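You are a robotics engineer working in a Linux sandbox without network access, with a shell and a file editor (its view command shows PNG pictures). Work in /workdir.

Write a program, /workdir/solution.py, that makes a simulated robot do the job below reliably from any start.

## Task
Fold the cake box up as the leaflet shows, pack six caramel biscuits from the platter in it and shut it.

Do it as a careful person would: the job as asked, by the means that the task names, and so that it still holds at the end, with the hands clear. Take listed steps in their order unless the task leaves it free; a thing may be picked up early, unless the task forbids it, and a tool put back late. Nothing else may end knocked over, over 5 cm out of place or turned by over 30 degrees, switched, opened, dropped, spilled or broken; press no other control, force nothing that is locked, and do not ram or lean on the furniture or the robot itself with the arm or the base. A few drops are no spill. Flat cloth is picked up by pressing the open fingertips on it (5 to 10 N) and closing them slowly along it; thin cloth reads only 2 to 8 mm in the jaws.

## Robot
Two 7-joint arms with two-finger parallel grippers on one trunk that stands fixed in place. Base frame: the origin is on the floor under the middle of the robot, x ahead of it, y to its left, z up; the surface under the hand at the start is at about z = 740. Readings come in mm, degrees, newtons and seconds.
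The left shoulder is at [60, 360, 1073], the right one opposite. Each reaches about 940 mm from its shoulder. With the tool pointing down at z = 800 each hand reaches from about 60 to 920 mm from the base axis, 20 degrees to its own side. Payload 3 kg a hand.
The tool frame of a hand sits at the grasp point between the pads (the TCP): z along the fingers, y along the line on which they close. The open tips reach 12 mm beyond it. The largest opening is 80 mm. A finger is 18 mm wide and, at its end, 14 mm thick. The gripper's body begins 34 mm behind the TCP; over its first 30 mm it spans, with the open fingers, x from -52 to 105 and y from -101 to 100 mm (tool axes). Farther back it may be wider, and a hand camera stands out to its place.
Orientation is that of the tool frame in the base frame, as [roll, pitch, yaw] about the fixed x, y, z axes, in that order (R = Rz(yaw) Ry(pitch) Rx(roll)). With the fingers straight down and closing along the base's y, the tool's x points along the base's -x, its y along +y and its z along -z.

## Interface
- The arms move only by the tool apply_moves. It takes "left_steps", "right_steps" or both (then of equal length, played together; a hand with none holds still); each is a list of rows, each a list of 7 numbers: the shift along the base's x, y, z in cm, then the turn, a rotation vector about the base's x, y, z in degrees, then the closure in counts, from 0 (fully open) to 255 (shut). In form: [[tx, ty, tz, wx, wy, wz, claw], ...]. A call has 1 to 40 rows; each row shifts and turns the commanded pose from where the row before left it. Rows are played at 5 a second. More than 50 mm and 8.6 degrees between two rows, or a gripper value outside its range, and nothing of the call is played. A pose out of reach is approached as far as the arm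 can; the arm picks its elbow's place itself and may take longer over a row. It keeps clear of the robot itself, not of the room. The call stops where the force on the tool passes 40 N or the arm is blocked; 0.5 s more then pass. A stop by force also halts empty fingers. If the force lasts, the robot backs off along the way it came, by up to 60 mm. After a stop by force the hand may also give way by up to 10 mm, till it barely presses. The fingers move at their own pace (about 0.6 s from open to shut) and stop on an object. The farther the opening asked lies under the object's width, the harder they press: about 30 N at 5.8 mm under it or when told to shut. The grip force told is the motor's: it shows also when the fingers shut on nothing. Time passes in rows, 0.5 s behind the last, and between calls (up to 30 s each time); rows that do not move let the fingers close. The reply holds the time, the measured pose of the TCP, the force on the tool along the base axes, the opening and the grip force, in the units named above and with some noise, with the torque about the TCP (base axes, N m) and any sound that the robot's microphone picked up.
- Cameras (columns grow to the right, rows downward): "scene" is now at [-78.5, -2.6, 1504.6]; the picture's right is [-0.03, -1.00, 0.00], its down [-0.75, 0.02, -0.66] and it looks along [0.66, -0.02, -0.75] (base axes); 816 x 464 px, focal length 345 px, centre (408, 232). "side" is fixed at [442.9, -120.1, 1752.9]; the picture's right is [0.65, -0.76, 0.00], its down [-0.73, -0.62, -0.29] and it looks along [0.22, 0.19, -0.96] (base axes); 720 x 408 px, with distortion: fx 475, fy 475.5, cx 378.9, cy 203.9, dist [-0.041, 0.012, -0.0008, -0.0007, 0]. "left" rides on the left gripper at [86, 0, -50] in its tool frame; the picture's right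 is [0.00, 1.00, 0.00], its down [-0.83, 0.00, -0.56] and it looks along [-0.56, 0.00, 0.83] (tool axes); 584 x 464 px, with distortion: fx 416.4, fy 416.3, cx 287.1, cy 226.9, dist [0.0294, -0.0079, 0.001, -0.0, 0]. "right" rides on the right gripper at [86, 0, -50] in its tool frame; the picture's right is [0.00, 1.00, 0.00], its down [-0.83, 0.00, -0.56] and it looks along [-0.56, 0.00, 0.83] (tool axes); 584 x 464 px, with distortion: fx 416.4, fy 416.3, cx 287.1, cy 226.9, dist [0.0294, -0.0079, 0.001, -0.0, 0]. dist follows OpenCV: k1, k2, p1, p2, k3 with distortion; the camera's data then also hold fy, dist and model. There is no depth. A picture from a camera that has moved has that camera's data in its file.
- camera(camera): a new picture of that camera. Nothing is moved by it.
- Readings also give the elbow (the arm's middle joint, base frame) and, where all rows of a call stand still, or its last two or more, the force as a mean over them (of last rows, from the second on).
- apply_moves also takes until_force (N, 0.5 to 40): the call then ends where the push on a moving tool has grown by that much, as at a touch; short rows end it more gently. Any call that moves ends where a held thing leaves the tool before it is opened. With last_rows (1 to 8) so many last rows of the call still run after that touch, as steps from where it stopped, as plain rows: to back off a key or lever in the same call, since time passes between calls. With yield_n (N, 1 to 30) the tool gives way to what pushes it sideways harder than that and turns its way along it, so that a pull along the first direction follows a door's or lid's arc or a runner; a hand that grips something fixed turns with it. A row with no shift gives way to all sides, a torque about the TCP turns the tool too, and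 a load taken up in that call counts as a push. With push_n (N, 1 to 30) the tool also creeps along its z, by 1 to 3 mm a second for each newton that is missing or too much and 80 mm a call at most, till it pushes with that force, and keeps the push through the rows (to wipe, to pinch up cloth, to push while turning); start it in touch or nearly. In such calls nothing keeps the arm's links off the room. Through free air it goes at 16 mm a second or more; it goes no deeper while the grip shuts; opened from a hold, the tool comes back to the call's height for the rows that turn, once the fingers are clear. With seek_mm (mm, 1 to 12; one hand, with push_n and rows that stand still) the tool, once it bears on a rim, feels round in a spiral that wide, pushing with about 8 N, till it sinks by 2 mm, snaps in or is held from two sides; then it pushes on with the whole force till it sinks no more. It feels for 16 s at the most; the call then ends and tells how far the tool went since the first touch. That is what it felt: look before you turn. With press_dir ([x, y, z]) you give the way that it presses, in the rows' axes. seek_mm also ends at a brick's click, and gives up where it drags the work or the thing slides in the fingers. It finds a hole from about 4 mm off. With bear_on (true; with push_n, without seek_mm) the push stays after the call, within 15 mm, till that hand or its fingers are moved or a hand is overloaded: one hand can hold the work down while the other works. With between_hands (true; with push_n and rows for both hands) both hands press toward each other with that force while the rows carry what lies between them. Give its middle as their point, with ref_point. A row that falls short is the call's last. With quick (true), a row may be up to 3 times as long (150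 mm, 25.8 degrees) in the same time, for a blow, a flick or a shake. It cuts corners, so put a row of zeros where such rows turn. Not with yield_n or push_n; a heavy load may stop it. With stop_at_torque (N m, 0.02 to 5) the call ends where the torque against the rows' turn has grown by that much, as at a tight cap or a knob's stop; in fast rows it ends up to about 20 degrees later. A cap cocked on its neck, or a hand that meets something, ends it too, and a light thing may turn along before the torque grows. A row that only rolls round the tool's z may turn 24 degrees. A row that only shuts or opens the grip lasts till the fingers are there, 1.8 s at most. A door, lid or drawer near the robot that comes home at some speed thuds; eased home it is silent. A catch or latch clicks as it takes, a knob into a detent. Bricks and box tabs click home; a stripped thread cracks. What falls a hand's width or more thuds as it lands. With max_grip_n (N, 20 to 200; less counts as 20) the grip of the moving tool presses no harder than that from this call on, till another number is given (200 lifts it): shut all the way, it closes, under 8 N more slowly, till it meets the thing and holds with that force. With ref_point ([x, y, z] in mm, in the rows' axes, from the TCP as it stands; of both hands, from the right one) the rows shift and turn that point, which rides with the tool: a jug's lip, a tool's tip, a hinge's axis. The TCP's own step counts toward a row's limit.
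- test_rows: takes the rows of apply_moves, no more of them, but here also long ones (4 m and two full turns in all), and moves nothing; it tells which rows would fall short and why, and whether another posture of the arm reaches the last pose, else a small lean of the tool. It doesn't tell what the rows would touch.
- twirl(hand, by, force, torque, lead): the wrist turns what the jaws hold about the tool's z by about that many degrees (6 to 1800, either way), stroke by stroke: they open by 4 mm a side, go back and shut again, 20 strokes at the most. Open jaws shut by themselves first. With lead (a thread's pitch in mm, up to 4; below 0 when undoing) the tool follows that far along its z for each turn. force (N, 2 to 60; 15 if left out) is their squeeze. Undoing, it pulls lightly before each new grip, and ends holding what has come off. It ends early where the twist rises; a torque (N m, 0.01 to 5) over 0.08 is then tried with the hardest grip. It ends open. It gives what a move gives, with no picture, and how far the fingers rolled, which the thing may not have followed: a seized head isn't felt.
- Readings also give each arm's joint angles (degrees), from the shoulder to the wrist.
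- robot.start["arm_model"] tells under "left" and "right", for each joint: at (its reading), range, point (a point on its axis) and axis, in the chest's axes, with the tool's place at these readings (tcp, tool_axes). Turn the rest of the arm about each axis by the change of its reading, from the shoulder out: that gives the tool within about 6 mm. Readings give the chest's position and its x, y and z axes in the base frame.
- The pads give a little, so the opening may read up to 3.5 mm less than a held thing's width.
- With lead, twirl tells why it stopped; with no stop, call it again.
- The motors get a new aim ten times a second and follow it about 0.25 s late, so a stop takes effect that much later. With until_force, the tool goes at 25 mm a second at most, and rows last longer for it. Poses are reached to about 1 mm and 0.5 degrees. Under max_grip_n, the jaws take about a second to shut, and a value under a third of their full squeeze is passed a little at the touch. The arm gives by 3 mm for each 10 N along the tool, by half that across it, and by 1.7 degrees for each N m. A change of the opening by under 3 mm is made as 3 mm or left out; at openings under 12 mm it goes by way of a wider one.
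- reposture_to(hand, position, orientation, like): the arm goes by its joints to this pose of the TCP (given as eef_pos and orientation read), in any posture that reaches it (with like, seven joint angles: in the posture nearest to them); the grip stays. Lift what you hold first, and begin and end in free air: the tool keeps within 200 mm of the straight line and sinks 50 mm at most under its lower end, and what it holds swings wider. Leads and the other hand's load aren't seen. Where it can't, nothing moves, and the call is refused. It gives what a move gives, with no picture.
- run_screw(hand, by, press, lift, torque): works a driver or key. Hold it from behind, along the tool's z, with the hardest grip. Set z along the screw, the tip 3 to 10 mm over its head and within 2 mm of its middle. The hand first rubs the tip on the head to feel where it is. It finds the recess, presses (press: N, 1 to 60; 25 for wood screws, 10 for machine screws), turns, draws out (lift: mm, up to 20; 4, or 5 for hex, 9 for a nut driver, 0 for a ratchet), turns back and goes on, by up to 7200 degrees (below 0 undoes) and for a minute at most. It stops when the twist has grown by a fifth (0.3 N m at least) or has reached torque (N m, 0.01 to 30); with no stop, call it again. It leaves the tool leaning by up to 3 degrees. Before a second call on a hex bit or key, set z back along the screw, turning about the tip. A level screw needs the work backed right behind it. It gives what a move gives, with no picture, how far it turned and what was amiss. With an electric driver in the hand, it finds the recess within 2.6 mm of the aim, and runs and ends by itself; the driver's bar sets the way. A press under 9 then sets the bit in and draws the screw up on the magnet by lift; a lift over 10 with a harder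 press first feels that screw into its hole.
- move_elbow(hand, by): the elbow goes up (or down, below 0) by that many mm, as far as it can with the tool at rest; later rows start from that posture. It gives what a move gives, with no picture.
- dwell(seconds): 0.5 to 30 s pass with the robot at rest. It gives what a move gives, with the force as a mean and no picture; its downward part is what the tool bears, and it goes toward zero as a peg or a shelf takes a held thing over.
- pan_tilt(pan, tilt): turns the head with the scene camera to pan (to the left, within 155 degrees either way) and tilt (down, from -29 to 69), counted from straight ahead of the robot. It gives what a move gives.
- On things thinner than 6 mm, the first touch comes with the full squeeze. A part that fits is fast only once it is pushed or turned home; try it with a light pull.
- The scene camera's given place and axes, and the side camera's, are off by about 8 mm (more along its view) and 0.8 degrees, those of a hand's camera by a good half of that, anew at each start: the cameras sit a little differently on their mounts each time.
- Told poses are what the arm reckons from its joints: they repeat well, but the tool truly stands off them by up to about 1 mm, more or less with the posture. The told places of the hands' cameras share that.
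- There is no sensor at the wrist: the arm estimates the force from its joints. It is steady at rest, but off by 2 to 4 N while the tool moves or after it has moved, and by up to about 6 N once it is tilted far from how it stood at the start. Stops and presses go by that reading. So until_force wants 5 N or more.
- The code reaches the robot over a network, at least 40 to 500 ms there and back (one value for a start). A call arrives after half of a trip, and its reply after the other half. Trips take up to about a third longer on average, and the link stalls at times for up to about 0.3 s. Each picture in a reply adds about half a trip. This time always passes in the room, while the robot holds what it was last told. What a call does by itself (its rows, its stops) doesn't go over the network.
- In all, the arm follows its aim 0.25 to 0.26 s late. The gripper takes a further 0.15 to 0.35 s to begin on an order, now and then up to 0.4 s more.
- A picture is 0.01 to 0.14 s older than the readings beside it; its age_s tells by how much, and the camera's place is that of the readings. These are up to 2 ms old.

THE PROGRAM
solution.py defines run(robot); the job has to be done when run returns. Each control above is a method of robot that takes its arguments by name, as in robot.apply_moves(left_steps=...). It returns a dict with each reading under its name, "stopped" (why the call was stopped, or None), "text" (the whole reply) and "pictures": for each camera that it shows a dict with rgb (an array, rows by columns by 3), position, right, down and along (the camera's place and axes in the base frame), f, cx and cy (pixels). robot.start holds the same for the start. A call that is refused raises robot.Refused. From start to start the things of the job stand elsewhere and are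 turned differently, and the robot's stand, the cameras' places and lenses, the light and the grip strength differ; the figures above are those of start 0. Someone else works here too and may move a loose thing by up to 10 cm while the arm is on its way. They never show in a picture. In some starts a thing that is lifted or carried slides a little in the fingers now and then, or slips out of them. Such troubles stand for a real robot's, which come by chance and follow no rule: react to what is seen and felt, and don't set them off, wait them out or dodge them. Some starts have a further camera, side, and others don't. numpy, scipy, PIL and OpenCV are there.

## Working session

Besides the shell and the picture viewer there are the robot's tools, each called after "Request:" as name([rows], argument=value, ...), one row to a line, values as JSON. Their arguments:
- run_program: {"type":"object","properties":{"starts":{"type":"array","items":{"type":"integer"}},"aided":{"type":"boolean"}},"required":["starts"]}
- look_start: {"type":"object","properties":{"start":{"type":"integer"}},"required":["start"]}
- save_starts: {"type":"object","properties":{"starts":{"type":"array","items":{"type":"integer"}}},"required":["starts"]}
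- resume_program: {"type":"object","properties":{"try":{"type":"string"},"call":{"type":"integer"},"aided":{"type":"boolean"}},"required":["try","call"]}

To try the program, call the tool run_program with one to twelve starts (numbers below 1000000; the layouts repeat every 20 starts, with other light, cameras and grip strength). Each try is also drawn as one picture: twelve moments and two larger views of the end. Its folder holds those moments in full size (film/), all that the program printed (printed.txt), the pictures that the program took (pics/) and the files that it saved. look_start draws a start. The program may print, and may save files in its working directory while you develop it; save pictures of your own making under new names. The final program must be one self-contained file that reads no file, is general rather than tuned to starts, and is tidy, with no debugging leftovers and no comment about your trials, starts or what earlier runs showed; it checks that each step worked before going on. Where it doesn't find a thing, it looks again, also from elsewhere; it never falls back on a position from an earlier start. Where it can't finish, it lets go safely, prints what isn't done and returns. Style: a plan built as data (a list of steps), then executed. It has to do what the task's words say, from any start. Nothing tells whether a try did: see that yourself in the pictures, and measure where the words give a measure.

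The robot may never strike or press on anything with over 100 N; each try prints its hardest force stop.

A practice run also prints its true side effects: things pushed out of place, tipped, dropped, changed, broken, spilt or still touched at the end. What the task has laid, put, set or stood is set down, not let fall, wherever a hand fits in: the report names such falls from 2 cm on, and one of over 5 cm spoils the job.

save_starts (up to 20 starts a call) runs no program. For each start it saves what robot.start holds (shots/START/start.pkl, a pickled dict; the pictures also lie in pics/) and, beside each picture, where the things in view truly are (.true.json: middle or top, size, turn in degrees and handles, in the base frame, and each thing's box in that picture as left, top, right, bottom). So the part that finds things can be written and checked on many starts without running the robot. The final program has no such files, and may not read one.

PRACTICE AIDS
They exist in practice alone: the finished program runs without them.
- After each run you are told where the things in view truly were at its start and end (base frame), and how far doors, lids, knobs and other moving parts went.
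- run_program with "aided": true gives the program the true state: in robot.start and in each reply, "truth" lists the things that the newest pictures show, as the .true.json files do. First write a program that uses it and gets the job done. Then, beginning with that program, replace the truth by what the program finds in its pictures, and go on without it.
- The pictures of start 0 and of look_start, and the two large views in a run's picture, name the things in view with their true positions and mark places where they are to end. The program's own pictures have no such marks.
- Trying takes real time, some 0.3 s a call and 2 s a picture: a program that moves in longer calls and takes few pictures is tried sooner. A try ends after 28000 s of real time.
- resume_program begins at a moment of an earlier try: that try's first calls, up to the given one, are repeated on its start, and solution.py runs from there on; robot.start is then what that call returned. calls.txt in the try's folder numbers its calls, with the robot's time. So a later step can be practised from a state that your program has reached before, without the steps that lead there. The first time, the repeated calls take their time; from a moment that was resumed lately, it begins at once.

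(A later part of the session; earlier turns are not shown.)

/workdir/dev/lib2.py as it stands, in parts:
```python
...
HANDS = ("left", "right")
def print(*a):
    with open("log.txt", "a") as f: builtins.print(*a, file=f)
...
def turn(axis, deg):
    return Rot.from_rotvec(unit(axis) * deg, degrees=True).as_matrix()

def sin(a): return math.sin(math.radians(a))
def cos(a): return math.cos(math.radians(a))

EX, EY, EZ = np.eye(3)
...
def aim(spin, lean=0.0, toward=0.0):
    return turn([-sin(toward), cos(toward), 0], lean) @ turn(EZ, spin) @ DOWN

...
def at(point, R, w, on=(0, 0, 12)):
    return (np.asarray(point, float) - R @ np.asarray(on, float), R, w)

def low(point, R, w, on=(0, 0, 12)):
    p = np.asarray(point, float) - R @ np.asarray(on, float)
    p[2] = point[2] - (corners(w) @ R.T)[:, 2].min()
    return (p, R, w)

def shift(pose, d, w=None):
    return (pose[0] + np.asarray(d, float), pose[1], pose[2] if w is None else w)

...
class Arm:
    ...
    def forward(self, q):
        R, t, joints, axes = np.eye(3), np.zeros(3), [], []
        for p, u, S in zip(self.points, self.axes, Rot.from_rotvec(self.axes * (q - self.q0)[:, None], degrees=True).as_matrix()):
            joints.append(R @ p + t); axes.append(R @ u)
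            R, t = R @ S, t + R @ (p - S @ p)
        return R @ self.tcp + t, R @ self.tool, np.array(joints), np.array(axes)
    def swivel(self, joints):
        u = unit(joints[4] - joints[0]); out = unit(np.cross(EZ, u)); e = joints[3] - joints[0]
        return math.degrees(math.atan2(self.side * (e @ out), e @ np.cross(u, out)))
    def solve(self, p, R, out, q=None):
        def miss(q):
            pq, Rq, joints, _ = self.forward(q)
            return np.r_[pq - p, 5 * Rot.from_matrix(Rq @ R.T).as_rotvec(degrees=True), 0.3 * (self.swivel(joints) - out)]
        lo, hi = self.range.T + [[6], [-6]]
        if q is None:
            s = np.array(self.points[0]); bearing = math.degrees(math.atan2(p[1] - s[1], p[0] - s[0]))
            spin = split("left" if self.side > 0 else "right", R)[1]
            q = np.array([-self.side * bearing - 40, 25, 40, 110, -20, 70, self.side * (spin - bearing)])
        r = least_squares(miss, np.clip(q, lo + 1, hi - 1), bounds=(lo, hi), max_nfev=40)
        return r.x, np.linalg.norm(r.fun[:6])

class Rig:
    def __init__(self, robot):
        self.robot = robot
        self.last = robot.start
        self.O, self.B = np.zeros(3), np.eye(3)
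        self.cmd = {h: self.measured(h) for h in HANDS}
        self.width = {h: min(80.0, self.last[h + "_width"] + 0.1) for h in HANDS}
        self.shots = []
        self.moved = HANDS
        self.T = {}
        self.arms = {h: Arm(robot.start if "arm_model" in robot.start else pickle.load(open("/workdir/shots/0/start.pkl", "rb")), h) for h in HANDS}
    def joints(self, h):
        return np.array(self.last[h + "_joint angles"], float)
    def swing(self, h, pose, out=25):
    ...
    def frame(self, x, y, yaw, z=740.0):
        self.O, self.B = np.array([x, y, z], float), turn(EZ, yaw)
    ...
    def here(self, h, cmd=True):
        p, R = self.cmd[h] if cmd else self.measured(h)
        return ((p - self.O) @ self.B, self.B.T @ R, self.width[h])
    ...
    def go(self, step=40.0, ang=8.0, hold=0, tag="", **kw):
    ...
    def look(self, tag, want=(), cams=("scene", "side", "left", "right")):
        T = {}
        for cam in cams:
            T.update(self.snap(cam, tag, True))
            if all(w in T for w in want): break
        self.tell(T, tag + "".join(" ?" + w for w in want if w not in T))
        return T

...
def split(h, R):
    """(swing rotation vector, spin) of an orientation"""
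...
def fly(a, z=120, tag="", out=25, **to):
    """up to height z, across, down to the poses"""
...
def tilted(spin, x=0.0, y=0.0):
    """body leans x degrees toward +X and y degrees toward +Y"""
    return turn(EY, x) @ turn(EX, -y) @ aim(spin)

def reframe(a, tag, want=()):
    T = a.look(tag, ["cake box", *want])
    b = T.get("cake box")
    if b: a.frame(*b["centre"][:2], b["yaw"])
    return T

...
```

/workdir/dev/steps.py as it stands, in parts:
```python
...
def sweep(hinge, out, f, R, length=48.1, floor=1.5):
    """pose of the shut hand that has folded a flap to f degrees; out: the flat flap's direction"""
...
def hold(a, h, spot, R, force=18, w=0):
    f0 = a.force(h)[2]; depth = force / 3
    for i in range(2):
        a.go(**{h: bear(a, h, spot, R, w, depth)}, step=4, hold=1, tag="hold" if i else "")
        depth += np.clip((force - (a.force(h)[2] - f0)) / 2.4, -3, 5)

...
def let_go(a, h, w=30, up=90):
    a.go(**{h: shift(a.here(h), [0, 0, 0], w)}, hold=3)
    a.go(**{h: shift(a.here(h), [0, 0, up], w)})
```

View /workdir/v/sheet.png

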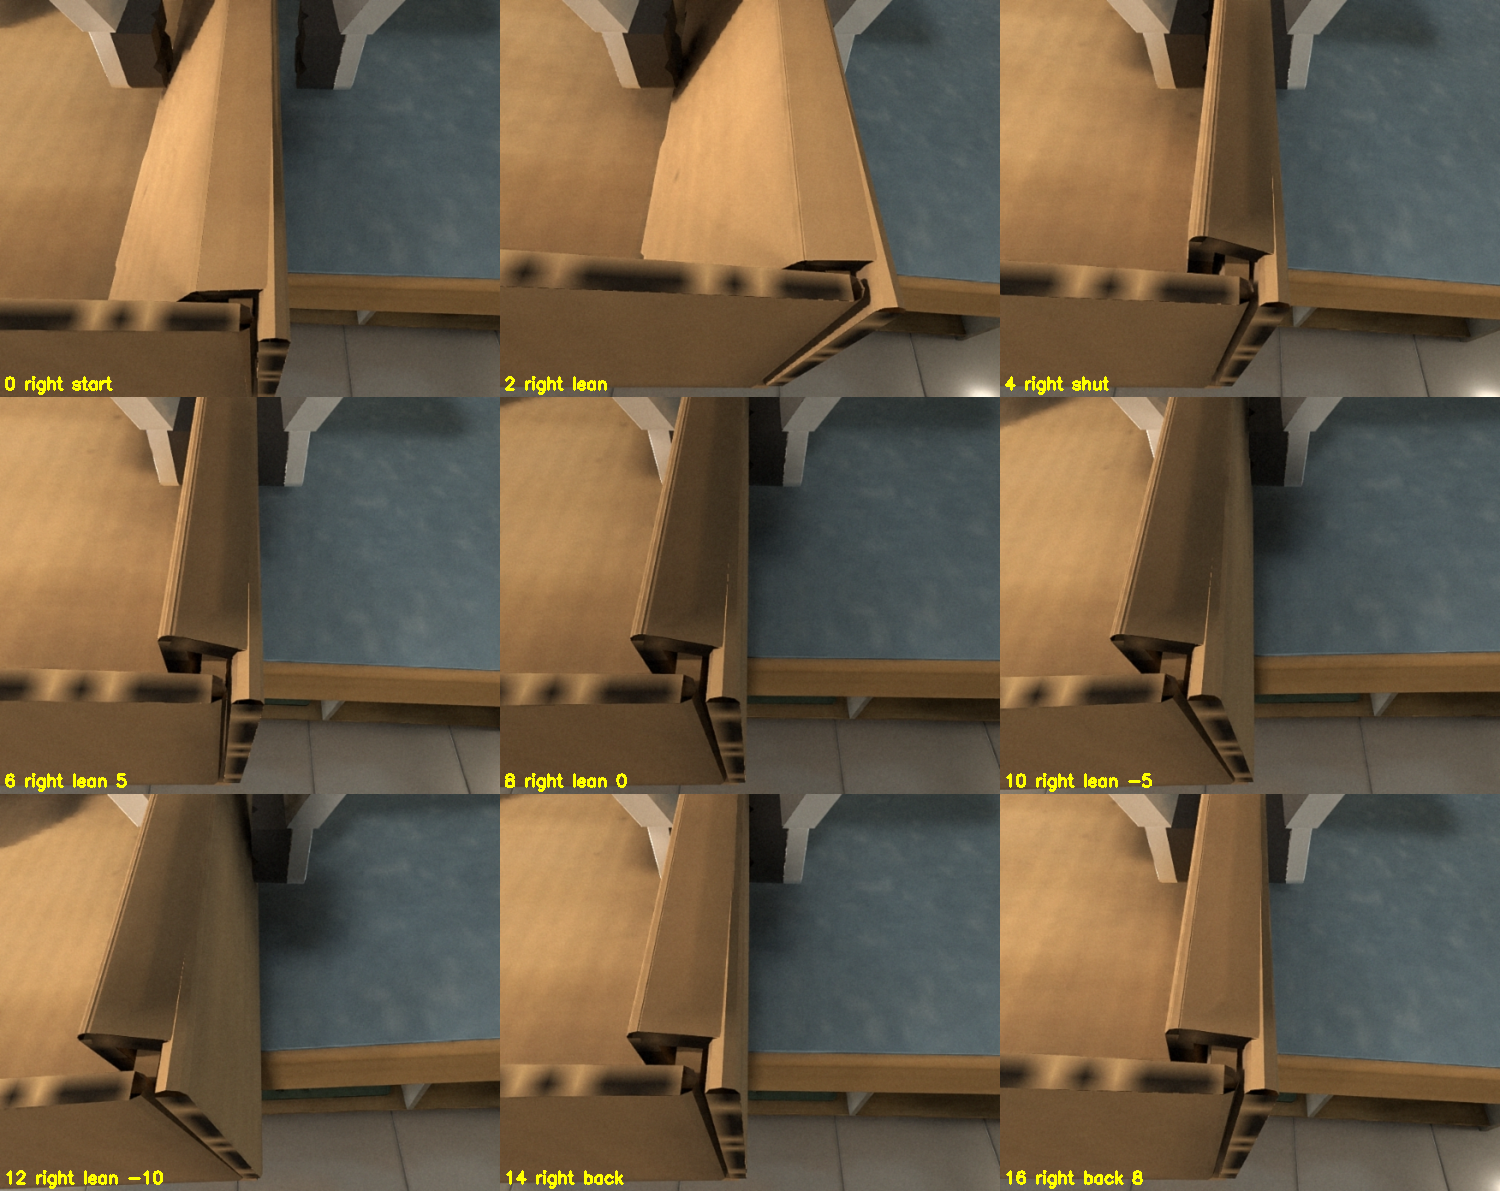

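```bash
cd /workdir; cat > /tmp/t.py <<'E'
import sys,time,json; sys.path.insert(0,'/workdir/dev')
from lib2 import *
from builtins import print
st=pickle.load(open('/workdir/shots/0/start.pkl','rb'))
def t(h,tip,R,name):
    A=Arm(st,h)
    for out in (25,50):
        q,e=A.solve(np.array(tip,float)-12*R[:,2],R,out); J=A.forward(q)[2]
        print(name,h,tip,out,q.round(),f'{e:.1f}','elb',J[3].round(),'wr',J[4].round())
for y0 in (140,220):
    t("left",[345,y0+270,730],tilted(-180,-40,0),'nw')
    t("left",[345,y0+270,730],tilted(-180,-40,20),'nw20')
    t("left",[345,y0+190,900],tilted(-180,-40,20),'nw20up')
    t("left",[464,y0+360,750],tilted(90,0,45),'flap90')
    t("left",[464,y0+360,750],tilted(-90,0,25),'flap-90')
    t("right",[464,y0+134,745],tilted(0,-10,0),'hold')
    t("right",[464,y0+134,745],tilted(180,-10,0),'hold')
import glob
for s in range(20):
    T=json.load(open(glob.glob(f'/workdir/shots/{s}/pics/*scene.true.json')[0]))
    T=T if isinstance(T,list) else T['things']
    p=[x for x in T if x['name']=='platter']
    if p:
        p=p[0]; c=np.array(p['centre'][:2]); y=p['yaw']; sz=p['size']
        C=np.array([c+turn(EZ,y)[:2,:2]@[a*sz[0]/2,b*sz[1]/2] for a in(-1,1) for b in (-1,1)])
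        print(s,c,y,'x',C[:,0].min().round(),C[:,0].max().round(),'y',C[:,1].min().round(),C[:,1].max().round(),end=' | ')
    if s%2: print()
E
python3 /tmp/t.py
```

```text
nw left [345, 410, 730] 25 [ -80.   36.   26.  168.  -43.  -27. -203.] 121.4 elb [ 139.  594. 1287.] wr [192. 492. 912.]
nw left [345, 410, 730] 50 [ -80.   36.   26.  168.  -43.  -27. -203.] 121.4 elb [ 139.  594. 1287.] wr [192. 492. 911.]
nw20 left [345, 410, 730] 25 [ -90.   50.   20.  163.  -67.  -27. -203.] 46.0 elb [  88.  653. 1215.] wr [154. 501. 859.]
nw20 left [345, 410, 730] 50 [ -90.   50.   20.  163.  -67.  -27. -203.] 46.0 elb [  88.  653. 1215.] wr [154. 501. 859.]
nw20up left [345, 330, 900] 25 [-133.   40.   96.  168. -158.   -1.  -71.] 13.9 elb [ -14.  561. 1320.] wr [ 269.  490. 1057.]
nw20up left [345, 330, 900] 50 [-132.   41.   95.  168. -158.   -1.  -71.] 13.9 elb [ -14.  563. 1318.] wr [ 269.  490. 1055.]
flap90 left [464, 500, 750] 25 [-74.  40.  39. 131.  15.  45.  40.] 0.0 elb [ 179.  590. 1272.] wr [407. 607. 952.]
flap90 left [464, 500, 750] 50 [-97.  61.  56. 131. -22.  47.  67.] 0.0 elb [  90.  664. 1188.] wr [383. 630. 929.]
flap-90 left [464, 500, 750] 25 [ -76.   36.   44.  141.   -8.   27. -117.] 0.0 elb [ 171.  573. 1294.] wr [386. 556. 965.]
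flap-90 left [464, 500, 750] 50 [-99.  58.  59. 137. -51.  40. -88.] 0.0 elb [  87.  657. 1205.] wr [376. 596. 947.]
hold right [464, 274, 745] 25 [ 39.  64.  28.  73. -45.  49.  83.] 0.0 elb [ 280. -130. 1147.] wr [415. 187. 959.]
hold right [464, 274, 745] 50 [ 26.  75.  52.  71. -71.  61.  89.] 0.0 elb [ 317. -161. 1108.] wr [425. 186. 960.]
hold right [464, 274, 745] 25 [ 39.  64.  28.  73. -45.  49. -97.] 0.0 elb [ 280. -130. 1147.] wr [415. 187. 959.]
hold right [464, 274, 745] 50 [ 26.  75.  52.  71. -71.  61. -91.] 0.0 elb [ 317. -161. 1108.] wr [425. 186. 960.]
nw left [345, 490, 730] 25 [ -91.   37.   23.  164.  -56.  -27. -203.] 87.3 elb [  87.  613. 1279.] wr [158. 538. 900.]
nw left [345, 490, 730] 50 [ -91.   37.   23.  164.  -56.  -27. -203.] 87.3 elb [  86.  613. 1278.] wr [158. 538. 899.]
nw20 left [345, 490, 730] 25 [ -95.   51.   19.  158.  -71.  -27. -203.] 6.8 elb [  60.  656. 1212.] wr [144. 540. 846.]
nw20 left [345, 490, 730] 50 [ -95.   51.   20.  158.  -71.  -27. -203.] 6.8 elb [  60.  656. 1212.] wr [144. 540. 846.]
nw20up left [345, 410, 900] 25 [-142.   36.   78.  168. -131.  -12. -121.] 0.6 elb [ -46.  547. 1319.] wr [ 195.  556. 1009.]
nw20up left [345, 410, 900] 50 [-140.   40.   86.  163. -158.  -11.  -86.] 0.3 elb [ -46.  557. 1311.] wr [ 237.  567. 1039.]
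flap90 left [464, 580, 750] 25 [-77.  44.  36. 121.   9.  54.  40.] 0.0 elb [ 166.  611. 1253.] wr [407. 687. 952.]
flap90 left [464, 580, 750] 50 [-99.  63.  56. 120. -22.  57.  62.] 0.0 elb [  79.  669. 1176.] wr [386. 706. 934.]
flap-90 left [464, 580, 750] 25 [ -80.   38.   41.  132.  -10.   35. -122.] 0.0 elb [ 156.  592. 1282.] wr [390. 630. 968.]
flap-90 left [464, 580, 750] 50 [-102.   59.   59.  129.  -47.   47.  -98.] 0.0 elb [  70.  661. 1199.] wr [377. 661. 954.]
hold right [464, 354, 745] 25 [65. 85. -9. 27. -0. 63. 65.] 4.4 elb [ 208.  -74. 1019.] wr [386. 270. 954.]
hold right [464, 354, 745] 50 [63. 85. -4. 27. -6. 63. 66.] 4.5 elb [ 209.  -74. 1019.] wr [388. 269. 954.]
hold right [464, 354, 745] 25 [  65.   85.   -9.   27.   -0.   63. -115.] 4.4 elb [ 208.  -74. 1019.] wr [386. 270. 954.]
hold right [464, 354, 745] 50 [  60.   85.    9.   27.  -20.   64. -112.] 4.6 elb [ 211.  -75. 1019.] wr [392. 267. 955.]

2 [ 625. -122.] 98.0 x 500.0 750.0 y -210.0 -34.0 | 3 [ 541. -261.] 20.0 x 433.0 649.0 y -395.0 -127.0 | 
4 [ 540. -124.] -26.0 x 424.0 656.0 y -260.0 12.0 | 5 [ 546. -241.] 85.0 x 425.0 667.0 y -324.0 -158.0 | 

8 [ 547. -113.] -150.0 x 426.0 668.0 y -250.0 24.0 | 9 [592. -81.] -92.0 x 474.0 710.0 y -158.0 -4.0 | 
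11 [ 556. -151.] 152.0 x 437.0 675.0 y -287.0 -15.0 | 
12 [ 540. -180.] -79.0 x 413.0 667.0 y -274.0 -86.0 | 13 [ 543. -191.] 177.0 x 464.0 622.0 y -310.0 -72.0 | 
15 [ 581. -211.] -110.0 x 447.0 715.0 y -319.0 -103.0 | 
16 [631. -96.] 87.0 x 512.0 750.0 y -175.0 -17.0 | 17 [ 575. -118.] -91.0 x 458.0 692.0 y -193.0 -43.0 | 
```

```bash
cd /workdir; tail -8 runs/024*/calls.txt; python3 - <<'E'
s=open('dev/steps.py').read()
s+='''

def seat(a, X=-10):
    R = tilted(0, -10, -8)
    a.go(right=shift(a.here("right"), [0, 0, 0], 0), hold=3)
    a.go(right=low([X, -98, 58], R, 0))
    a.go(right=low([X, -98, 46], R, 0), step=3, hold=3, tag="seat")
    a.look("seat", ["wall top", "inner wall"])
    a.go(right=low([X, -110, 80], R, 0))

def carry(a, h, x, y, yaw):
    p, R, w = a.here(h); p = shift((p, R, w), [0, 0, 3])[0]
    O, B = a.O, a.B
    y0 = math.degrees(math.atan2(B[1, 0], B[0, 0]))
    path = []
    for t in np.linspace(0, 1, 13):
        Bt = turn(EZ, y0 + (yaw - y0) * t); Ot = O + (np.array([x, y, 740]) - O) * t
        path.append(((Ot + Bt @ p - O) @ B, B.T @ Bt @ R, w))
    a.go(**{h: path}, step=15, ang=4, tag="carry")
    a.frame(x, y, yaw)

def lid_up(a, top=100, wait=0):
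    R = tilted(90, 0, 45)
    arc = lambda f: sweep([-40, 94.6, 1.5], [0, 1, 0], f, R, length=267, floor=None)
    fly(a, right=shift(arc(-4), [0, 30, 0]))
    a.go(right=arc(-4), step=8, tag="under")
    a.go(right=[arc(f) for f in np.linspace(-4, top, 27)], hold=4, tag="lid top")
    if wait: a.robot.dwell(seconds=wait)
    a.look("top", ["back wall", "lid"])
    a.go(right=[arc(f) for f in np.linspace(top, 20, 17)] + [shift(arc(20), [0, 35, 0]), shift(arc(20), [0, 35, 130])])
    reframe(a, "rest", ["back wall", "lid"])
'''
open('dev/steps.py','w').write(s)
E
cat dev/lib2.py dev/steps.py > solution.py; cat >> solution.py <<'E'

def run(robot):
    a = Rig(robot)
    a.frame(464, 220, 1)
    a.width["left"] = 0
    seat(a)
    fly(a, right=low([-100, -350, 150], aim(0), 0))
    carry(a, "left", 630, 230, 90)
    reframe(a, "carried")
    let_go(a, "left", up=5)
    P = at([89.4, -40, 16], tilted(-90, 0, 0), 30)
    a.go(left=P); a.go(left=shift(P, [0, 0, 0], 0), hold=4); a.go(left=shift(P, [0, 0, -2], 0), tag="regrip")
    lid_up(a)
    R = tilted(0, -15, 0)
    fly(a, z=220, right=low([-30, 190, 140], R, 0))
    a.go(right=[low([-30, 94.6 + 110 * cos(f), 3 + 110 * sin(f)], R, 0) for f in (50, 40, 30, 20, 10, 3)], tag="flatten")
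    hold(a, "right", [-30, 205], R, 15)
    a.look("flat", ["back wall", "lid"])
    a.go(right=low([-30, 200, 150], R, 0), step=20)
    a.look("free", ["back wall", "lid"])
E
```

```text
164 343.2 s camera
165 344.7 s apply_moves
166 344.8 s camera
167 345.0 s camera
168 347.3 s apply_moves
169 348.5 s apply_moves
170 348.6 s camera
171 348.8 s camera
```

Request:
resume_program(try="024_start0", call=171, aided=true)

```text
start 0: the program ran to its end; ended at 403 s after 39 calls; force stops 0; side effects: cake box right side is still touched; picture: runs/025_start0/film.png
truly, at the start (base frame, mm): cake box middle [527.0, 110.0, 741.0], turned -3.0 degrees; caramel biscuit middle [764.0, -233.0, 758.0], turned 82.0 degrees; cake box inside top [527.0, 112.0, 743.0], turned -3.0 degrees; caramel biscuit middle [775.0, -158.0, 758.0], turned 122.0 degrees; caramel biscuit middle [687.0, -223.0, 758.0], turned 162.0 degrees; caramel biscuit middle [698.0, -147.0, 758.0], turned -158.0 degrees; caramel biscuit middle [610.0, -212.0, 758.0], turned -118.0 degrees; caramel biscuit middle [621.0, -136.0, 758.0], turned -78.0 degrees; cake box right back ear middle [648.0, 222.0, 741.0], turned to 0.0 degrees (shut 90.0, open 0.0); cake box right side middle [641.0, 103.0, 741.0], turned to 0.0 degrees (shut 90.0, open 0.0); cake box right lid wing middle [645.0, 340.0, 741.0], turned to 0.0 degrees (shut 90.0, open 0.0); cake box back wall middle [534.0, 229.0, 741.0], turned to -0.0 degrees (shut 90.0, open 0.0); cake box lid middle [541.0, 343.0, 741.0], turned to 0.0 degrees (shut 90.0, open 0.0); cake box inner wall middle [516.0, -64.0, 741.0], turned to 0.0 degrees (shut 90.0, open 0.0); cake box leaflet middle [947.0, 155.0, 873.0], turned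 -84.0 degrees; cake box wall top middle [518.0, -37.0, 741.0], turned to -0.0 degrees (shut 90.0, open 0.0)
truly, at the end (base frame, mm): cake box middle [632.0, 231.0, 741.0], turned 90.0 degrees; caramel biscuit middle [764.0, -233.0, 758.0], turned 82.0 degrees; cake box inside top [630.0, 231.0, 743.0], turned 90.0 degrees; caramel biscuit middle [775.0, -158.0, 758.0], turned 122.0 degrees; caramel biscuit middle [687.0, -223.0, 758.0], turned 162.0 degrees; caramel biscuit middle [698.0, -147.0, 758.0], turned -158.0 degrees; caramel biscuit middle [610.0, -212.0, 758.0], turned -118.0 degrees; caramel biscuit middle [621.0, -136.0, 758.0], turned -78.0 degrees; cake box right side middle [631.0, 321.0, 766.0], turned to 90.0 degrees (shut 90.0, open 0.0); cake box right front ear middle [723.0, 292.0, 766.0], turned to 89.6 degrees (shut 90.0, open 0.0); cake box inner wall middle [719.0, 232.0, 768.0], turned to 98.7 degrees (shut 90.0, open 0.0); cake box front wall middle [726.0, 232.0, 766.0], turned to 89.5 degrees (shut 90.0, open 0.0); cake box wall top middle [723.0, 232.0, 791.0], turned to 80.4 degrees (shut 90.0, open 0.0); cake box right back ear middle [538.0, 293.0, 766.0], turned to 85.8 degrees (shut 90.0, open 0.0); cake box lid middle [398.0, 230.0, 741.0], turned to -2.7 degrees (shut 90.0, open 0.0); cake box left back ear middle [539.0, 169.0, 766.0], turned to 86.5 degrees (shut 90.0, open 0.0)
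truly, parts that move: cake box right back ear turns from 90 (shut) to 0 (open) degrees: 0 at the start, 0 to 85.9 on the way, 85.8 at the end; cake box right side turns from 90 (shut) to 0 (open) degrees: 0 at the start, 0 to 90.1 on the way, 90 at the end; cake box right lid wing turns from 90 (shut) to 0 (open) degrees: 0 at the start, 0 to 1.1 on the way, 1.1 at the end; cake box back wall turns from 90 (shut) to 0 (open) degrees: -0 at the start, -0 to 2.3 on the way, 0 at the end; cake box lid turns from 90 (shut) to 0 (open) degrees: 0 at the start, -15.9 to 0 on the way, -2.7 at the end; cake box inner wall turns from 90 (shut) to 0 (open) degrees: 0 at the start, 0 to 111.2 on the way, 98.7 at the end; cake box wall top turns from 90 (shut) to 0 (open) degrees: -0 at the start, -0 to 97.9 on the way, 80.4 at the end; cake box front wall turns from 90 (shut) to 0 (open) degrees: 90.5 at the start, 89.5 to 90.5 on the way, 89.5 at the end
```

```bash
cd /workdir; dev/L 240
```

```text
[354] seat: R(-10,-97,53) e(0.4,0.6,3.3)/0.3 F(-1,-2,4) w0 s7 
    seat | front wall 90; inner wall 99; n.front ear 90; n.side 90; f.back ear 86; f.side 90; wall top 80 | box ([464.0, 220.0, 741.0], 1.0, 0)
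[366] carry: L(118,98,17) e(0.4,0.5,-1.1)/0.4 F(2,1,1) w3 s-1 
    carried | front wall 90; inner wall 99; n.back ear 87; f.back ear 86; f.side 90; wall top 80 | box ([631.0, 231.0, 743.0], 90.0, 1)
[374] regrip: L(90,-40,14) e(0.5,0.1,0.3)/0.3 F(0,1,5) w3 s4 
   REFUSED right [233.8 191.  860. ] it found no way there; nothing moved
[379] : R(-59,382,112) e(-18.8,-7.0,145.6)/9.9 F(-0,-1,-1) w0 s-20 ['right hand out of reach, approached as far as the arm can: row 23 (row 23: the arm would meet the other arm; short by 5.0 mm and 2.0 degrees)']
[384] under: R(-39,359,-33) e(0.7,0.5,0.6)/0.1 F(-2,1,4) w0 s-31 
[386] lid top CLEAR -17 fore/body@26: R(-40,337,97) e(-0.0,279.6,-157.2)/0.3 F(-1,2,-2) w0 s-23 ['right hand out of reach, approached as far as the arm can: row 9 (row 9: the arm would meet the other arm; short by 15.0 mm and 0.0 degrees)']
    top ?back wall | front wall 90; inner wall 99; n.front ear 90; lid -4; lid flap -8; f.back ear 86; f.side 90; wall top 80 | box ([632.0, 231.0, 742.0], 90.0, 0)
[389]  CLEAR -17 fore/body@0: R(-40,109,224) e(0.3,-270.3,17.7)/0.2 F(-1,1,-2) w0 s-20 ['right hand out of reach, approached as far as the arm can: row 8 (row 8: the arm would meet the other arm; short by 25.0 mm and 0.0 degrees)']
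    rest ?lid | front wall 90; inner wall 99; n.back ear 86; n.front ear 90; n.side 89; f.back ear 86; f.side 90; wall top 80 | box ([632.0, 231.0, 742.0], 90.0, 0)
   swing right 4.3s miss 0 e 0.1 dq 1 z 232 124 220 [ 10.  34.  49. 106. -24.  40. -21.] [ 11.  33.  48. 106. -23.  40. -22.] None
[397] flatten: R(-30,204,12) e(0.5,0.1,0.6)/0.4 F(-2,-1,-0) w0 s24 
[400] hold: R(-31,205,5) e(1.4,-1.1,6.9)/0.4 F(-3,-0,14) w0 s24 
    flat | front wall 90; inner wall 99; n.back ear 86; f.side 90; wall top 80 | box ([632.0, 231.0, 741.0], 90.0, 0)
    free ?back wall | front wall 90; inner wall 99; n.back ear 86; n.front ear 90; lid -3; f.back ear 86; f.front ear 90; f.side 90; wall top 80 | box ([632.0, 231.0, 742.0], 90.0, 0)
```

```bash
cd /workdir; awk '$2>365 && $2<378' runs/025*/calls.txt; python3 - <<'E'
s=open('dev/steps.py').read()
i=s.index('def lid_up')
s=s[:i]+'''def lid_up(a, top=96, wait=0):
    R = tilted(0, -35, 8)
    def hook(f, r=180):
        return at([-124.5 + 8, 94.6 + r * cos(f), r * sin(f) - 11], R, 0, (-9, -14.5, 12))
    fly(a, right=shift(hook(-3), [-25, 0, 0]))
    a.go(right=hook(-3), step=8, tag="under")
    a.go(right=[hook(f) for f in np.linspace(-3, top, 21)], hold=4, tag="lid top")
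    if wait: a.robot.dwell(seconds=wait)
    a.look("top", ["back wall", "lid"])
    a.go(right=[hook(f) for f in np.linspace(top, 20, 15)] + [shift(hook(20), [-35, 0, 0]), shift(hook(20), [-35, 0, 130])])
    reframe(a, "rest", ["back wall", "lid"])
'''
open('dev/steps.py','w').write(s)
E
cat dev/lib2.py dev/steps.py > solution.py; cat >> solution.py <<'E'

def run(robot):
    a = Rig(robot)
    a.frame(632, 231, 90)
    a.width["left"] = 0
    lid_up(a)
    R = tilted(0, -15, 0)
    fly(a, z=220, right=low([-30, 190, 140], R, 0))
    a.go(right=[low([-30, 94.6 + 110 * cos(f), 3 + 110 * sin(f)], R, 0) for f in (50, 40, 30, 20, 10, 3)], tag="flatten")
    hold(a, "right", [-30, 205], R, 15)
    a.look("flat", ["back wall", "lid"])
    a.go(right=low([-30, 200, 150], R, 0), step=20)
    a.look("free", ["back wall", "lid"])
    fly(a, z=220, right=low([-200, 360, 140], tilted(90, -20, 20), 0))
    for X, lx, ly, out in [(-50, -20, 30, 25), (-50, -20, 40, 25), (-50, -10, 40, 25), (-50, -10, 40, 50), (-50, 0, 45, 50), (-50, -30, 40, 50)]:
        for z in (130,):
            print(X, lx, ly, out, a.swing("right", at([X, 385, z], tilted(90, lx, ly), 0), out))
E
```

```text
180 366.4 s apply_moves
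181 366.5 s camera
182 368.3 s apply_moves
183 369.3 s apply_moves
184 370.9 s apply_moves
185 372.9 s apply_moves
186 373.7 s apply_moves
```

Request:
resume_program(try="025_start0", call=186, aided=true)

```text
start 0: the program ran to its end; ended at 417 s after 34 calls; force stops 0; side effects: cake box right side is still touched; picture: runs/026_start0/film.png
truly, at the start (base frame, mm): cake box middle [527.0, 110.0, 741.0], turned -3.0 degrees; caramel biscuit middle [764.0, -233.0, 758.0], turned 82.0 degrees; cake box inside top [527.0, 112.0, 743.0], turned -3.0 degrees; caramel biscuit middle [775.0, -158.0, 758.0], turned 122.0 degrees; caramel biscuit middle [687.0, -223.0, 758.0], turned 162.0 degrees; caramel biscuit middle [698.0, -147.0, 758.0], turned -158.0 degrees; caramel biscuit middle [610.0, -212.0, 758.0], turned -118.0 degrees; caramel biscuit middle [621.0, -136.0, 758.0], turned -78.0 degrees; cake box right back ear middle [648.0, 222.0, 741.0], turned to 0.0 degrees (shut 90.0, open 0.0); cake box right side middle [641.0, 103.0, 741.0], turned to 0.0 degrees (shut 90.0, open 0.0); cake box right lid wing middle [645.0, 340.0, 741.0], turned to 0.0 degrees (shut 90.0, open 0.0); cake box back wall middle [534.0, 229.0, 741.0], turned to -0.0 degrees (shut 90.0, open 0.0); cake box lid middle [541.0, 343.0, 741.0], turned to 0.0 degrees (shut 90.0, open 0.0); cake box inner wall middle [516.0, -64.0, 741.0], turned to 0.0 degrees (shut 90.0, open 0.0); cake box leaflet middle [947.0, 155.0, 873.0], turned -84.0 degrees; cake box wall top middle [518.0, -37.0, 741.0], turned to -0.0 degrees (shut 90.0, open 0.0)
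truly, at the end (base frame, mm): cake box middle [633.0, 231.0, 742.0], turned 90.0 degrees; caramel biscuit middle [764.0, -233.0, 758.0], turned 82.0 degrees; cake box inside top [631.0, 231.0, 743.0], turned 90.0 degrees; caramel biscuit middle [775.0, -158.0, 758.0], turned 122.0 degrees; caramel biscuit middle [687.0, -223.0, 758.0], turned 162.0 degrees; caramel biscuit middle [698.0, -147.0, 758.0], turned -158.0 degrees; caramel biscuit middle [610.0, -212.0, 758.0], turned -118.0 degrees; caramel biscuit middle [621.0, -136.0, 758.0], turned -78.0 degrees; cake box right side middle [632.0, 321.0, 766.0], turned to 90.4 degrees (shut 90.0, open 0.0); cake box inner wall middle [720.0, 232.0, 768.0], turned to 98.7 degrees (shut 90.0, open 0.0); cake box front wall middle [727.0, 232.0, 766.0], turned to 89.5 degrees (shut 90.0, open 0.0); cake box wall top middle [724.0, 232.0, 791.0], turned to 80.4 degrees (shut 90.0, open 0.0); cake box right back ear middle [539.0, 292.0, 766.0], turned to 86.1 degrees (shut 90.0, open 0.0); cake box lid flap middle [290.0, 229.0, 744.0], turned to -0.2 degrees (shut 90.0, open 0.0); cake box left side middle [633.0, 141.0, 766.0], turned to 89.4 degrees (shut 90.0, open 0.0); cake box back wall middle [513.0, 230.0, 742.0], turned to 1.8 degrees (shut 90.0, open 0.0)
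truly, parts that move: cake box right back ear turns from 90 (shut) to 0 (open) degrees: 0 at the start, 0 to 86.1 on the way, 86.1 at the end; cake box right side turns from 90 (shut) to 0 (open) degrees: 0 at the start, 0 to 91.5 on the way, 90.4 at the end; cake box right lid wing turns from 90 (shut) to 0 (open) degrees: 0 at the start, 0 to 1.1 on the way, 1.1 at the end; cake box back wall turns from 90 (shut) to 0 (open) degrees: -0 at the start, -0 to 13 on the way, 1.8 at the end; cake box lid turns from 90 (shut) to 0 (open) degrees: 0 at the start, -3.3 to 0 on the way, -1.1 at the end; cake box inner wall turns from 90 (shut) to 0 (open) degrees: 0 at the start, 0 to 98.7 on the way, 98.7 at the end; cake box wall top turns from 90 (shut) to 0 (open) degrees: -0 at the start, -0 to 80.4 on the way, 80.4 at the end; cake box front wall turns from 90 (shut) to 0 (open) degrees: 89.5 at the start, 89.5 to 89.6 on the way, 89.5 at the end
```

```bash
cd /workdir; dev/L 240
```

```text
   swing right 4.4s miss 0 e 0.6 dq 2 z 162 95 120 [  2.  30.  55. 150.  19. -22. -62.] [  2.  30.  55. 149.  21. -22. -63.] None
[380] : R(-148,289,8) e(-0.6,-0.2,35.1)/0.3 F(-3,-1,-1) w0 s23 ['right hand out of reach, approached as far as the arm can: row 5 (row 5: joint 6 at its end (1 is at the shoulder); short by 34.0 mm and 0.0 degrees)']
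[381] under: R(-135,289,-8) e(-12.7,0.1,19.7)/0.4 F(-2,1,-2) w0 s22 ['right hand out of reach, approached as far as the arm can: row 4 (row 4: joint 6 at its end (1 is at the shoulder); short by 9.0 mm and 0.0 degrees)']
[382] lid top: R(-127,288,-19) e(-4.6,197.7,-179.7)/0.5 F(-0,-1,-2) w0 s23 ['right hand out of reach, approached as far as the arm can: row 1 (row 1: joint 6 at its end (1 is at the shoulder); short by 10.0 mm and 0.0 degrees)']
    top ?back wall | front wall 90; inner wall 99; f.back ear 86; f.side 90; wall top 80 | box ([632.0, 231.0, 741.0], 90.0, 0)
    rest ?lid | back wall 13; front wall 90; inner wall 99; n.lid wing 8; n.side 89; f.back ear 86; f.side 92; wall top 80 | box ([632.0, 231.0, 743.0], 90.0, 1)
[396] flatten: R(-30,205,12) e(0.1,0.3,0.9)/0.0 F(-1,1,-1) w0 s24 
[398] hold: R(-31,205,5) e(1.1,-1.2,7.2)/0.2 F(-3,1,12) w0 s24 
    flat | front wall 90; inner wall 99; n.back ear 87; n.lid wing 8; f.side 90; wall top 80 | box ([632.0, 231.0, 741.0], 90.0, 0)
    free ?back wall | front wall 90; inner wall 99; n.back ear 87; n.lid wing 8; f.back ear 86; f.side 90; wall top 80 | box ([632.0, 231.0, 742.0], 90.0, 0)
   swing right 4.0s miss 0 e 0.5 dq 4 z 220 195 220 [120. -27. -65. 156. -80.  29. -54.] [117. -24. -61. 156. -77.  26. -54.] None
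   swing right 4.4s miss 0 e 0.8 dq 2 z 159 77 140 [ 17.  30.  57. 130. -95.  43. -28.] [ 19.  29.  56. 130. -95.  42. -28.] None
-50 -20 30 25 True
-50 -20 40 25 True
-50 -10 40 25 True
   swing right 1.4s miss 0 e 0.6 dq 3 z 140 124 139 [  12.   53.   74.  127. -102.   80.  -36.] [  13.   49.   72.  127. -100.   77.  -36.] None
-50 -10 40 50 True
   REFUSED right [238.5 181.  878.5] it found no way there; nothing moved
-50 0 45 50 False
-50 -30 40 50 True
```

```bash
cd /workdir; cat > dev/reach.py <<'E'
import sys; sys.path.insert(0,'/workdir/dev')
from lib2 import *
from builtins import print
st=pickle.load(open('/workdir/shots/0/start.pkl','rb'))
ARM={h:Arm(st,h) for h in HANDS}
def scan(name,h,tip,R,outs=(-20,0,25,50,70)):
    A=ARM[h]; s=f"{name:10s} {h[0]} {np.round(tip).astype(int)}"
    for out in outs:
        q,e=A.solve(np.array(tip,float)-12*R[:,2],R,out); J=A.forward(q)[2]
        m=np.minimum(q-A.range[:,0],A.range[:,1]-q)
        s+=f" | {A.swivel(J):.0f}: "+(f"X{e:.0f}" if e>1 else f"q{m.argmin()+1} {m.min():.0f}")
    print(s,'wr',J[4].round())
E
cat > /tmp/t.py <<'E'
import sys; sys.path.insert(0,'/workdir/dev')
from reach import *
for y0 in (230,280):
  for lx in (-8,0,8):
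    scan(f'rw {lx}',"right",[360,y0-120,725],tilted(90,lx,-35))
    scan(f'lw {lx}',"left",[360,y0+120,725],tilted(-90,lx,35))
  scan(f'rw end',"right",[360,y0-50,750],tilted(90,0,-35))
  scan(f'lw end',"left",[360,y0+50,750],tilted(-90,0,35))
  scan(f'flap',"right",[280,y0-50,725],tilted(180,-40,-10))
print('yaw 0')
for y0 in (140,):
  for ly in (-15,0):
    scan(f'nw R {ly}',"right",[345,y0+215,725],tilted(180,-40,ly))
  scan(f'nw R end',"right",[415,y0+215,750],tilted(180,-40,-10))
  for lx,ly in ((-25,0),(-30,20),(-25,30)):
    scan(f'nw L {lx} {ly}',"left",[345,y0+290,725],tilted(-180,lx,ly))
    scan(f'nw L {lx} {ly}',"left",[345,y0+290,725],tilted(0,lx,ly))
E
python3 /tmp/t.py
```

```text
rw -8      r [360 110 725] | 17: X9 | 21: X8 | 27: X7 | 32: X8 | 35: X9 wr [261. -35. 882.]
lw -8      l [360 350 725] | -20: q4 17 | -0: q4 18 | 25: q4 16 | 40: q4 9 | 40: q4 9 wr [279. 416. 936.]
rw 0       r [360 110 725] | 6: X1 | 7: q6 6 | 25: q6 12 | 50: q6 9 | 57: q6 6 wr [283.  18. 928.]
lw 0       l [360 350 725] | -20: q4 20 | -0: q4 19 | 25: q4 15 | 50: q4 17 | 70: q4 19 wr [278. 502. 886.]
rw 8       r [360 110 725] | 6: q6 6 | 6: q6 6 | 28: q6 22 | 45: q6 22 | 65: q6 6 wr [354.  49. 953.]
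lw 8       l [360 350 725] | -20: q4 22 | -0: q4 21 | 25: q4 16 | 50: q4 19 | 70: q4 22 wr [302. 504. 894.]
rw end     r [360 180 750] | -4: q6 6 | -0: q6 8 | 25: q6 27 | 50: q2 31 | 70: q2 16 wr [395. -12. 883.]
lw end     l [360 280 750] | -20: q4 16 | -0: q4 16 | 25: q4 14 | 38: q4 7 | 70: q4 16 wr [290. 449. 899.]
flap       r [280 180 725] | -20: q6 51 | -0: q4 57 | 25: q2 52 | 50: q2 36 | 70: q2 20 wr [198.  83. 924.]
rw -8      r [360 160 725] | 5: X3 | 8: X1 | 25: q6 7 | 38: X1 | 40: X3 wr [251.  31. 889.]
lw -8      l [360 400 725] | -15: X1 | -0: q4 19 | 25: q4 16 | 50: q4 17 | 70: q4 19 wr [250. 536. 883.]
rw 0       r [360 160 725] | -0: q6 6 | 0: q6 6 | 25: q6 15 | 50: q6 11 | 58: q6 6 wr [291.  79. 936.]
lw 0       l [360 400 725] | -20: q4 22 | -0: q4 20 | 25: q4 15 | 50: q4 19 | 70: q4 21 wr [274. 541. 894.]
rw 8       r [360 160 725] | 30: X3 | 31: X2 | 31: q6 25 | 40: q6 25 | 40: X1 wr [298.  40. 918.]
lw 8       l [360 400 725] | -20: q4 24 | 0: q4 22 | 25: q4 18 | 50: q4 22 | 70: q2 24 wr [299. 545. 901.]
rw end     r [360 230 750] | 17: X3 | 18: X1 | 25: q6 29 | 50: q2 29 | 70: q2 15 wr [394.  38. 883.]
lw end     l [360 330 750] | -18: q4 16 | -0: q4 16 | 25: q4 12 | 50: q4 14 | 70: q4 16 wr [280. 486. 908.]
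flap       r [280 230 725] | -20: q2 50 | -0: q2 54 | 25: q2 48 | 50: q2 33 | 70: q2 18 wr [196. 130. 922.]
yaw 0
nw R -15   r [345 355 725] | -20: q2 35 | -0: q2 37 | 25: q2 33 | 50: q2 23 | 70: q2 11 wr [257. 226. 902.]
nw R 0     r [345 355 725] | -20: q2 30 | -0: q2 32 | 25: q2 29 | 50: q2 20 | 70: q2 10 wr [233. 275. 917.]
nw R end   r [415 355 750] | -20: q2 34 | -0: q2 36 | 25: q2 32 | 50: q2 22 | 70: q2 11 wr [311. 237. 926.]
nw L -25 0 l [345 430 725] | 7: X68 | 10: X68 | 11: X68 | 11: X68 | 11: X68 wr [239. 438. 922.]
nw L -25 0 l [345 430 725] | 7: X68 | 10: X68 | 20: X68 | 24: X68 | 26: X68 wr [257. 409. 933.]
nw L -30 20 l [345 430 725] | 20: X19 | 20: X19 | 20: X19 | 21: X19 | 21: X19 wr [174. 491. 882.]
nw L -30 20 l [345 430 725] | 28: X13 | 29: X13 | 30: X13 | 31: X13 | 33: X13 wr [181. 464. 885.]
nw L -25 30 l [345 430 725] | 9: q6 6 | 9: q6 6 | 33: q4 14 | 50: q4 17 | 70: q4 16 wr [185. 538. 860.]
nw L -25 30 l [345 430 725] | -20: q4 15 | 0: q4 16 | 25: q4 17 | 50: q4 12 | 51: X1 wr [279. 468. 948.]
```

```bash
cd /workdir; python3 - <<'E'
s=open('dev/lib2.py').read()
i=s.index('    def solve(self, p, R'); j=s.index('class Rig:')
s=s[:i]+'''    def solve(self, p, R, out, q=None):
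        lo, hi = self.range.T + [[5], [-5]]
        if q is None:
            d = p - 207 * R[:, 2] - self.points[0]; bearing = math.degrees(math.atan2(d[1], d[0]))
            spin = split("left" if self.side > 0 else "right", R)[1]
            q = np.array([-self.side * bearing - out, 35, 1.4 * out, 120, -out, 50, self.side * (spin - bearing) + out])
        q = np.clip(q, lo, hi)
        for k in range(60):
            pq, Rq, joints, axes = self.forward(q)
            sw = self.swivel(joints)
            e = np.r_[p - pq, 5 * Rot.from_matrix(R @ Rq.T).as_rotvec(degrees=True)]
            J = np.vstack([np.radians(np.cross(axes, pq - joints)).T, 5 * axes.T])
            g = np.array([(self.swivel(self.forward(q + 0.1 * u)[2]) - sw) / 0.1 for u in np.eye(7)[:5]] + [0, 0])
            weight = 0.5 if k < 25 else 0.02
            A, b = np.vstack([J, weight * g]), np.r_[e, weight * (out - sw)]
            free = np.ones(7, bool)
            for _ in range(3):
                dq = np.zeros(7)
                dq[free] = np.linalg.solve(A[:, free].T @ A[:, free] + 0.01 * np.eye(free.sum()), A[:, free].T @ b)
                free &= ~(((q <= lo) & (dq < 0)) | ((q >= hi) & (dq > 0)))
            q = np.clip(q + dq * min(1, 15 / (np.abs(dq).max() + 1e-9)), lo, hi)
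            if np.abs(dq).max() < 0.05 and (k >= 25 or np.linalg.norm(e) < 0.2): break
        return q, np.linalg.norm(e)

'''+s[j:]
open('dev/lib2.py','w').write(s)
s=open('dev/steps.py').read()
i=s.index('def lid_up')
s=s[:i]+'''def pusher(out, lean, side=(0, 0, 0), flip=0):
    """shut hand leaning outward by lean, its narrow face along the hinge; side: a lean vector (degrees) along the hinge"""
    out = np.asarray(out, float); side = np.asarray(side, float)
    R = aim(math.degrees(math.atan2(out[1], out[0])) + flip)
    if side.any(): R = turn(np.cross(EZ, side), np.linalg.norm(side)) @ R
    return turn(np.cross(EZ, out), lean) @ R

def lid_up(a, top=98, wait=0):
    R = pusher(EY, 42, -15 * EX)
    arc = lambda f: sweep([-40, 94.6, 1.5], EY, f, R, length=267, floor=None)
    fly(a, right=shift(arc(-4), [0, 22, 0]))
    a.go(right=arc(-4), step=8, tag="under")
    a.go(right=[arc(f) for f in np.linspace(-4, top, 27)], hold=4, tag="lid top")
    if wait: a.robot.dwell(seconds=wait)
    a.look("top", ["back wall", "lid"])
    a.go(right=[arc(f) for f in np.linspace(top, 20, 17)] + [shift(arc(20), [0, 35, 0]), shift(arc(20), [0, 35, 130])])
    reframe(a, "rest", ["back wall", "lid"])
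'''
open('dev/steps.py','w').write(s)
E
time python3 /tmp/t.py
cat dev/lib2.py dev/steps.py > solution.py; cat >> solution.py <<'E'

def run(robot):
    a = Rig(robot)
    a.frame(632, 231, 90)
    a.width["left"] = 0
    lid_up(a)
    R = tilted(0, -15, 0)
    fly(a, z=220, right=low([-30, 190, 140], R, 0))
    a.go(right=[low([-30, 94.6 + 110 * cos(f), 3 + 110 * sin(f)], R, 0) for f in (50, 40, 30, 20, 10, 3)], tag="flatten")
    hold(a, "right", [-30, 205], R, 15)
    a.look("flat", ["back wall", "lid"])
    a.go(right=low([-30, 200, 150], R, 0), step=20)
    a.look("free", ["back wall", "lid"])
    a.go(right=[low([-30, 94.6 + 110 * cos(f), 3 + 110 * sin(f)], R, 0) for f in (50, 40, 30, 20, 10, 3)], tag="flatten")
    hold(a, "right", [-30, 205], R, 15)
    robot.dwell(seconds=25)
    a.go(right=low([-30, 200, 150], R, 0), step=20)
    a.look("free", ["back wall", "lid"])
E
```

```text
rw -8      r [360 110 725] | -20: q5 33 | 25: X4 | 30: q5 5 | 50: q5 29 | 70: q2 17 wr [387. -77. 867.]
lw -8      l [360 350 725] | -20: q4 17 | 0: q4 18 | 38: q4 11 | 50: q4 17 | 70: q4 18 wr [255. 500. 874.]
rw 0       r [360 110 725] | -20: q5 45 | 0: q5 47 | 25: q6 12 | 50: q2 30 | 70: q2 16 wr [395. -82. 858.]
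lw 0       l [360 350 725] | -20: q4 20 | 0: q4 19 | 25: q4 15 | 50: q4 17 | 70: q4 19 wr [278. 502. 886.]
rw 8       r [360 110 725] | -20: q4 51 | 0: q4 52 | 28: q6 23 | 50: q2 30 | 70: q2 15 wr [399. -86. 851.]
lw 8       l [360 350 725] | -20: q4 22 | 0: q4 21 | 25: q4 16 | 50: q4 19 | 70: q4 22 wr [302. 504. 894.]
rw end     r [360 180 750] | -20: q5 52 | 0: q6 49 | 25: q6 18 | 50: q2 31 | 70: q2 16 wr [395. -12. 883.]
lw end     l [360 280 750] | -20: q4 16 | 0: q4 16 | 25: q4 14 | 50: q4 14 | 70: q4 16 wr [290. 449. 899.]
flap       r [280 180 725] | -20: q6 51 | -0: q4 57 | 25: q2 52 | 50: q2 36 | 70: q2 20 wr [198.  83. 924.]
rw -8      r [360 160 725] | -20: q5 37 | 5: q6 5 | 25: q5 6 | 50: q2 30 | 70: q2 15 wr [388. -26. 867.]
lw -8      l [360 400 725] | -20: q7 18 | 0: q4 19 | 25: q4 16 | 50: q4 17 | 70: q4 19 wr [250. 536. 883.]
rw 0       r [360 160 725] | -20: q5 48 | 0: q6 50 | 25: q6 15 | 50: q2 29 | 70: q2 15 wr [397. -31. 858.]
lw 0       l [360 400 725] | -20: q4 22 | 0: q4 20 | 25: q4 15 | 50: q4 19 | 70: q4 21 wr [274. 541. 894.]
rw 8       r [360 160 725] | -20: q2 54 | 0: q6 56 | 32: q6 25 | 50: q2 28 | 70: q2 14 wr [400. -35. 851.]
lw 8       l [360 400 725] | -20: q4 24 | 0: q4 22 | 25: q4 18 | 50: q4 22 | 70: q2 24 wr [299. 545. 901.]
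rw end     r [360 230 750] | -20: q2 51 | 0: q6 47 | 25: q6 29 | 50: q2 29 | 70: q2 15 wr [394.  38. 883.]
lw end     l [360 330 750] | -20: q4 16 | 0: q4 16 | 25: q4 12 | 50: q4 14 | 70: q4 16 wr [280. 486. 908.]
flap       r [280 230 725] | -20: q2 50 | -0: q2 54 | 25: q2 48 | 50: q2 33 | 70: q2 18 wr [196. 130. 922.]
yaw 0
nw R -15   r [345 355 725] | -20: q2 35 | -0: q2 37 | 25: q2 33 | 50: q2 23 | 70: q2 11 wr [257. 226. 902.]
nw R 0     r [345 355 725] | -20: q2 30 | -0: q2 32 | 25: q2 29 | 50: q2 20 | 70: q2 10 wr [233. 275. 917.]
nw R end   r [415 355 750] | -20: q2 34 | -0: q2 36 | 25: q2 32 | 50: q2 22 | 70: q2 11 wr [311. 237. 926.]
nw L -25 0 l [345 430 725] | 11: X65 | 11: X65 | 35: q5 5 | 50: q4 12 | 70: q4 9 wr [206. 502. 902.]
nw L -25 0 l [345 430 725] | -20: q5 12 | 20: X64 | 26: X15 | 50: q4 12 | 70: q4 9 wr [206. 502. 902.]
nw L -30 20 l [345 430 725] | 20: X17 | 20: X17 | 20: X17 | 50: q4 21 | 70: q4 16 wr [175. 532. 853.]
nw L -30 20 l [345 430 725] | -20: q4 11 | 0: q4 13 | 33: X9 | 50: q4 21 | 70: q4 16 wr [175. 532. 853.]
nw L -25 30 l [345 430 725] | 8: q6 5 | 8: q6 5 | 24: q6 19 | 50: q4 17 | 70: q4 16 wr [185. 538. 860.]
nw L -25 30 l [345 430 725] | -20: q4 15 | 0: q4 16 | 19: q6 15 | 50: q4 17 | 70: q4 16 wr [185. 538. 860.]
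real	0m1.841s
user	0m1.940s
sys	0m0.046s
```

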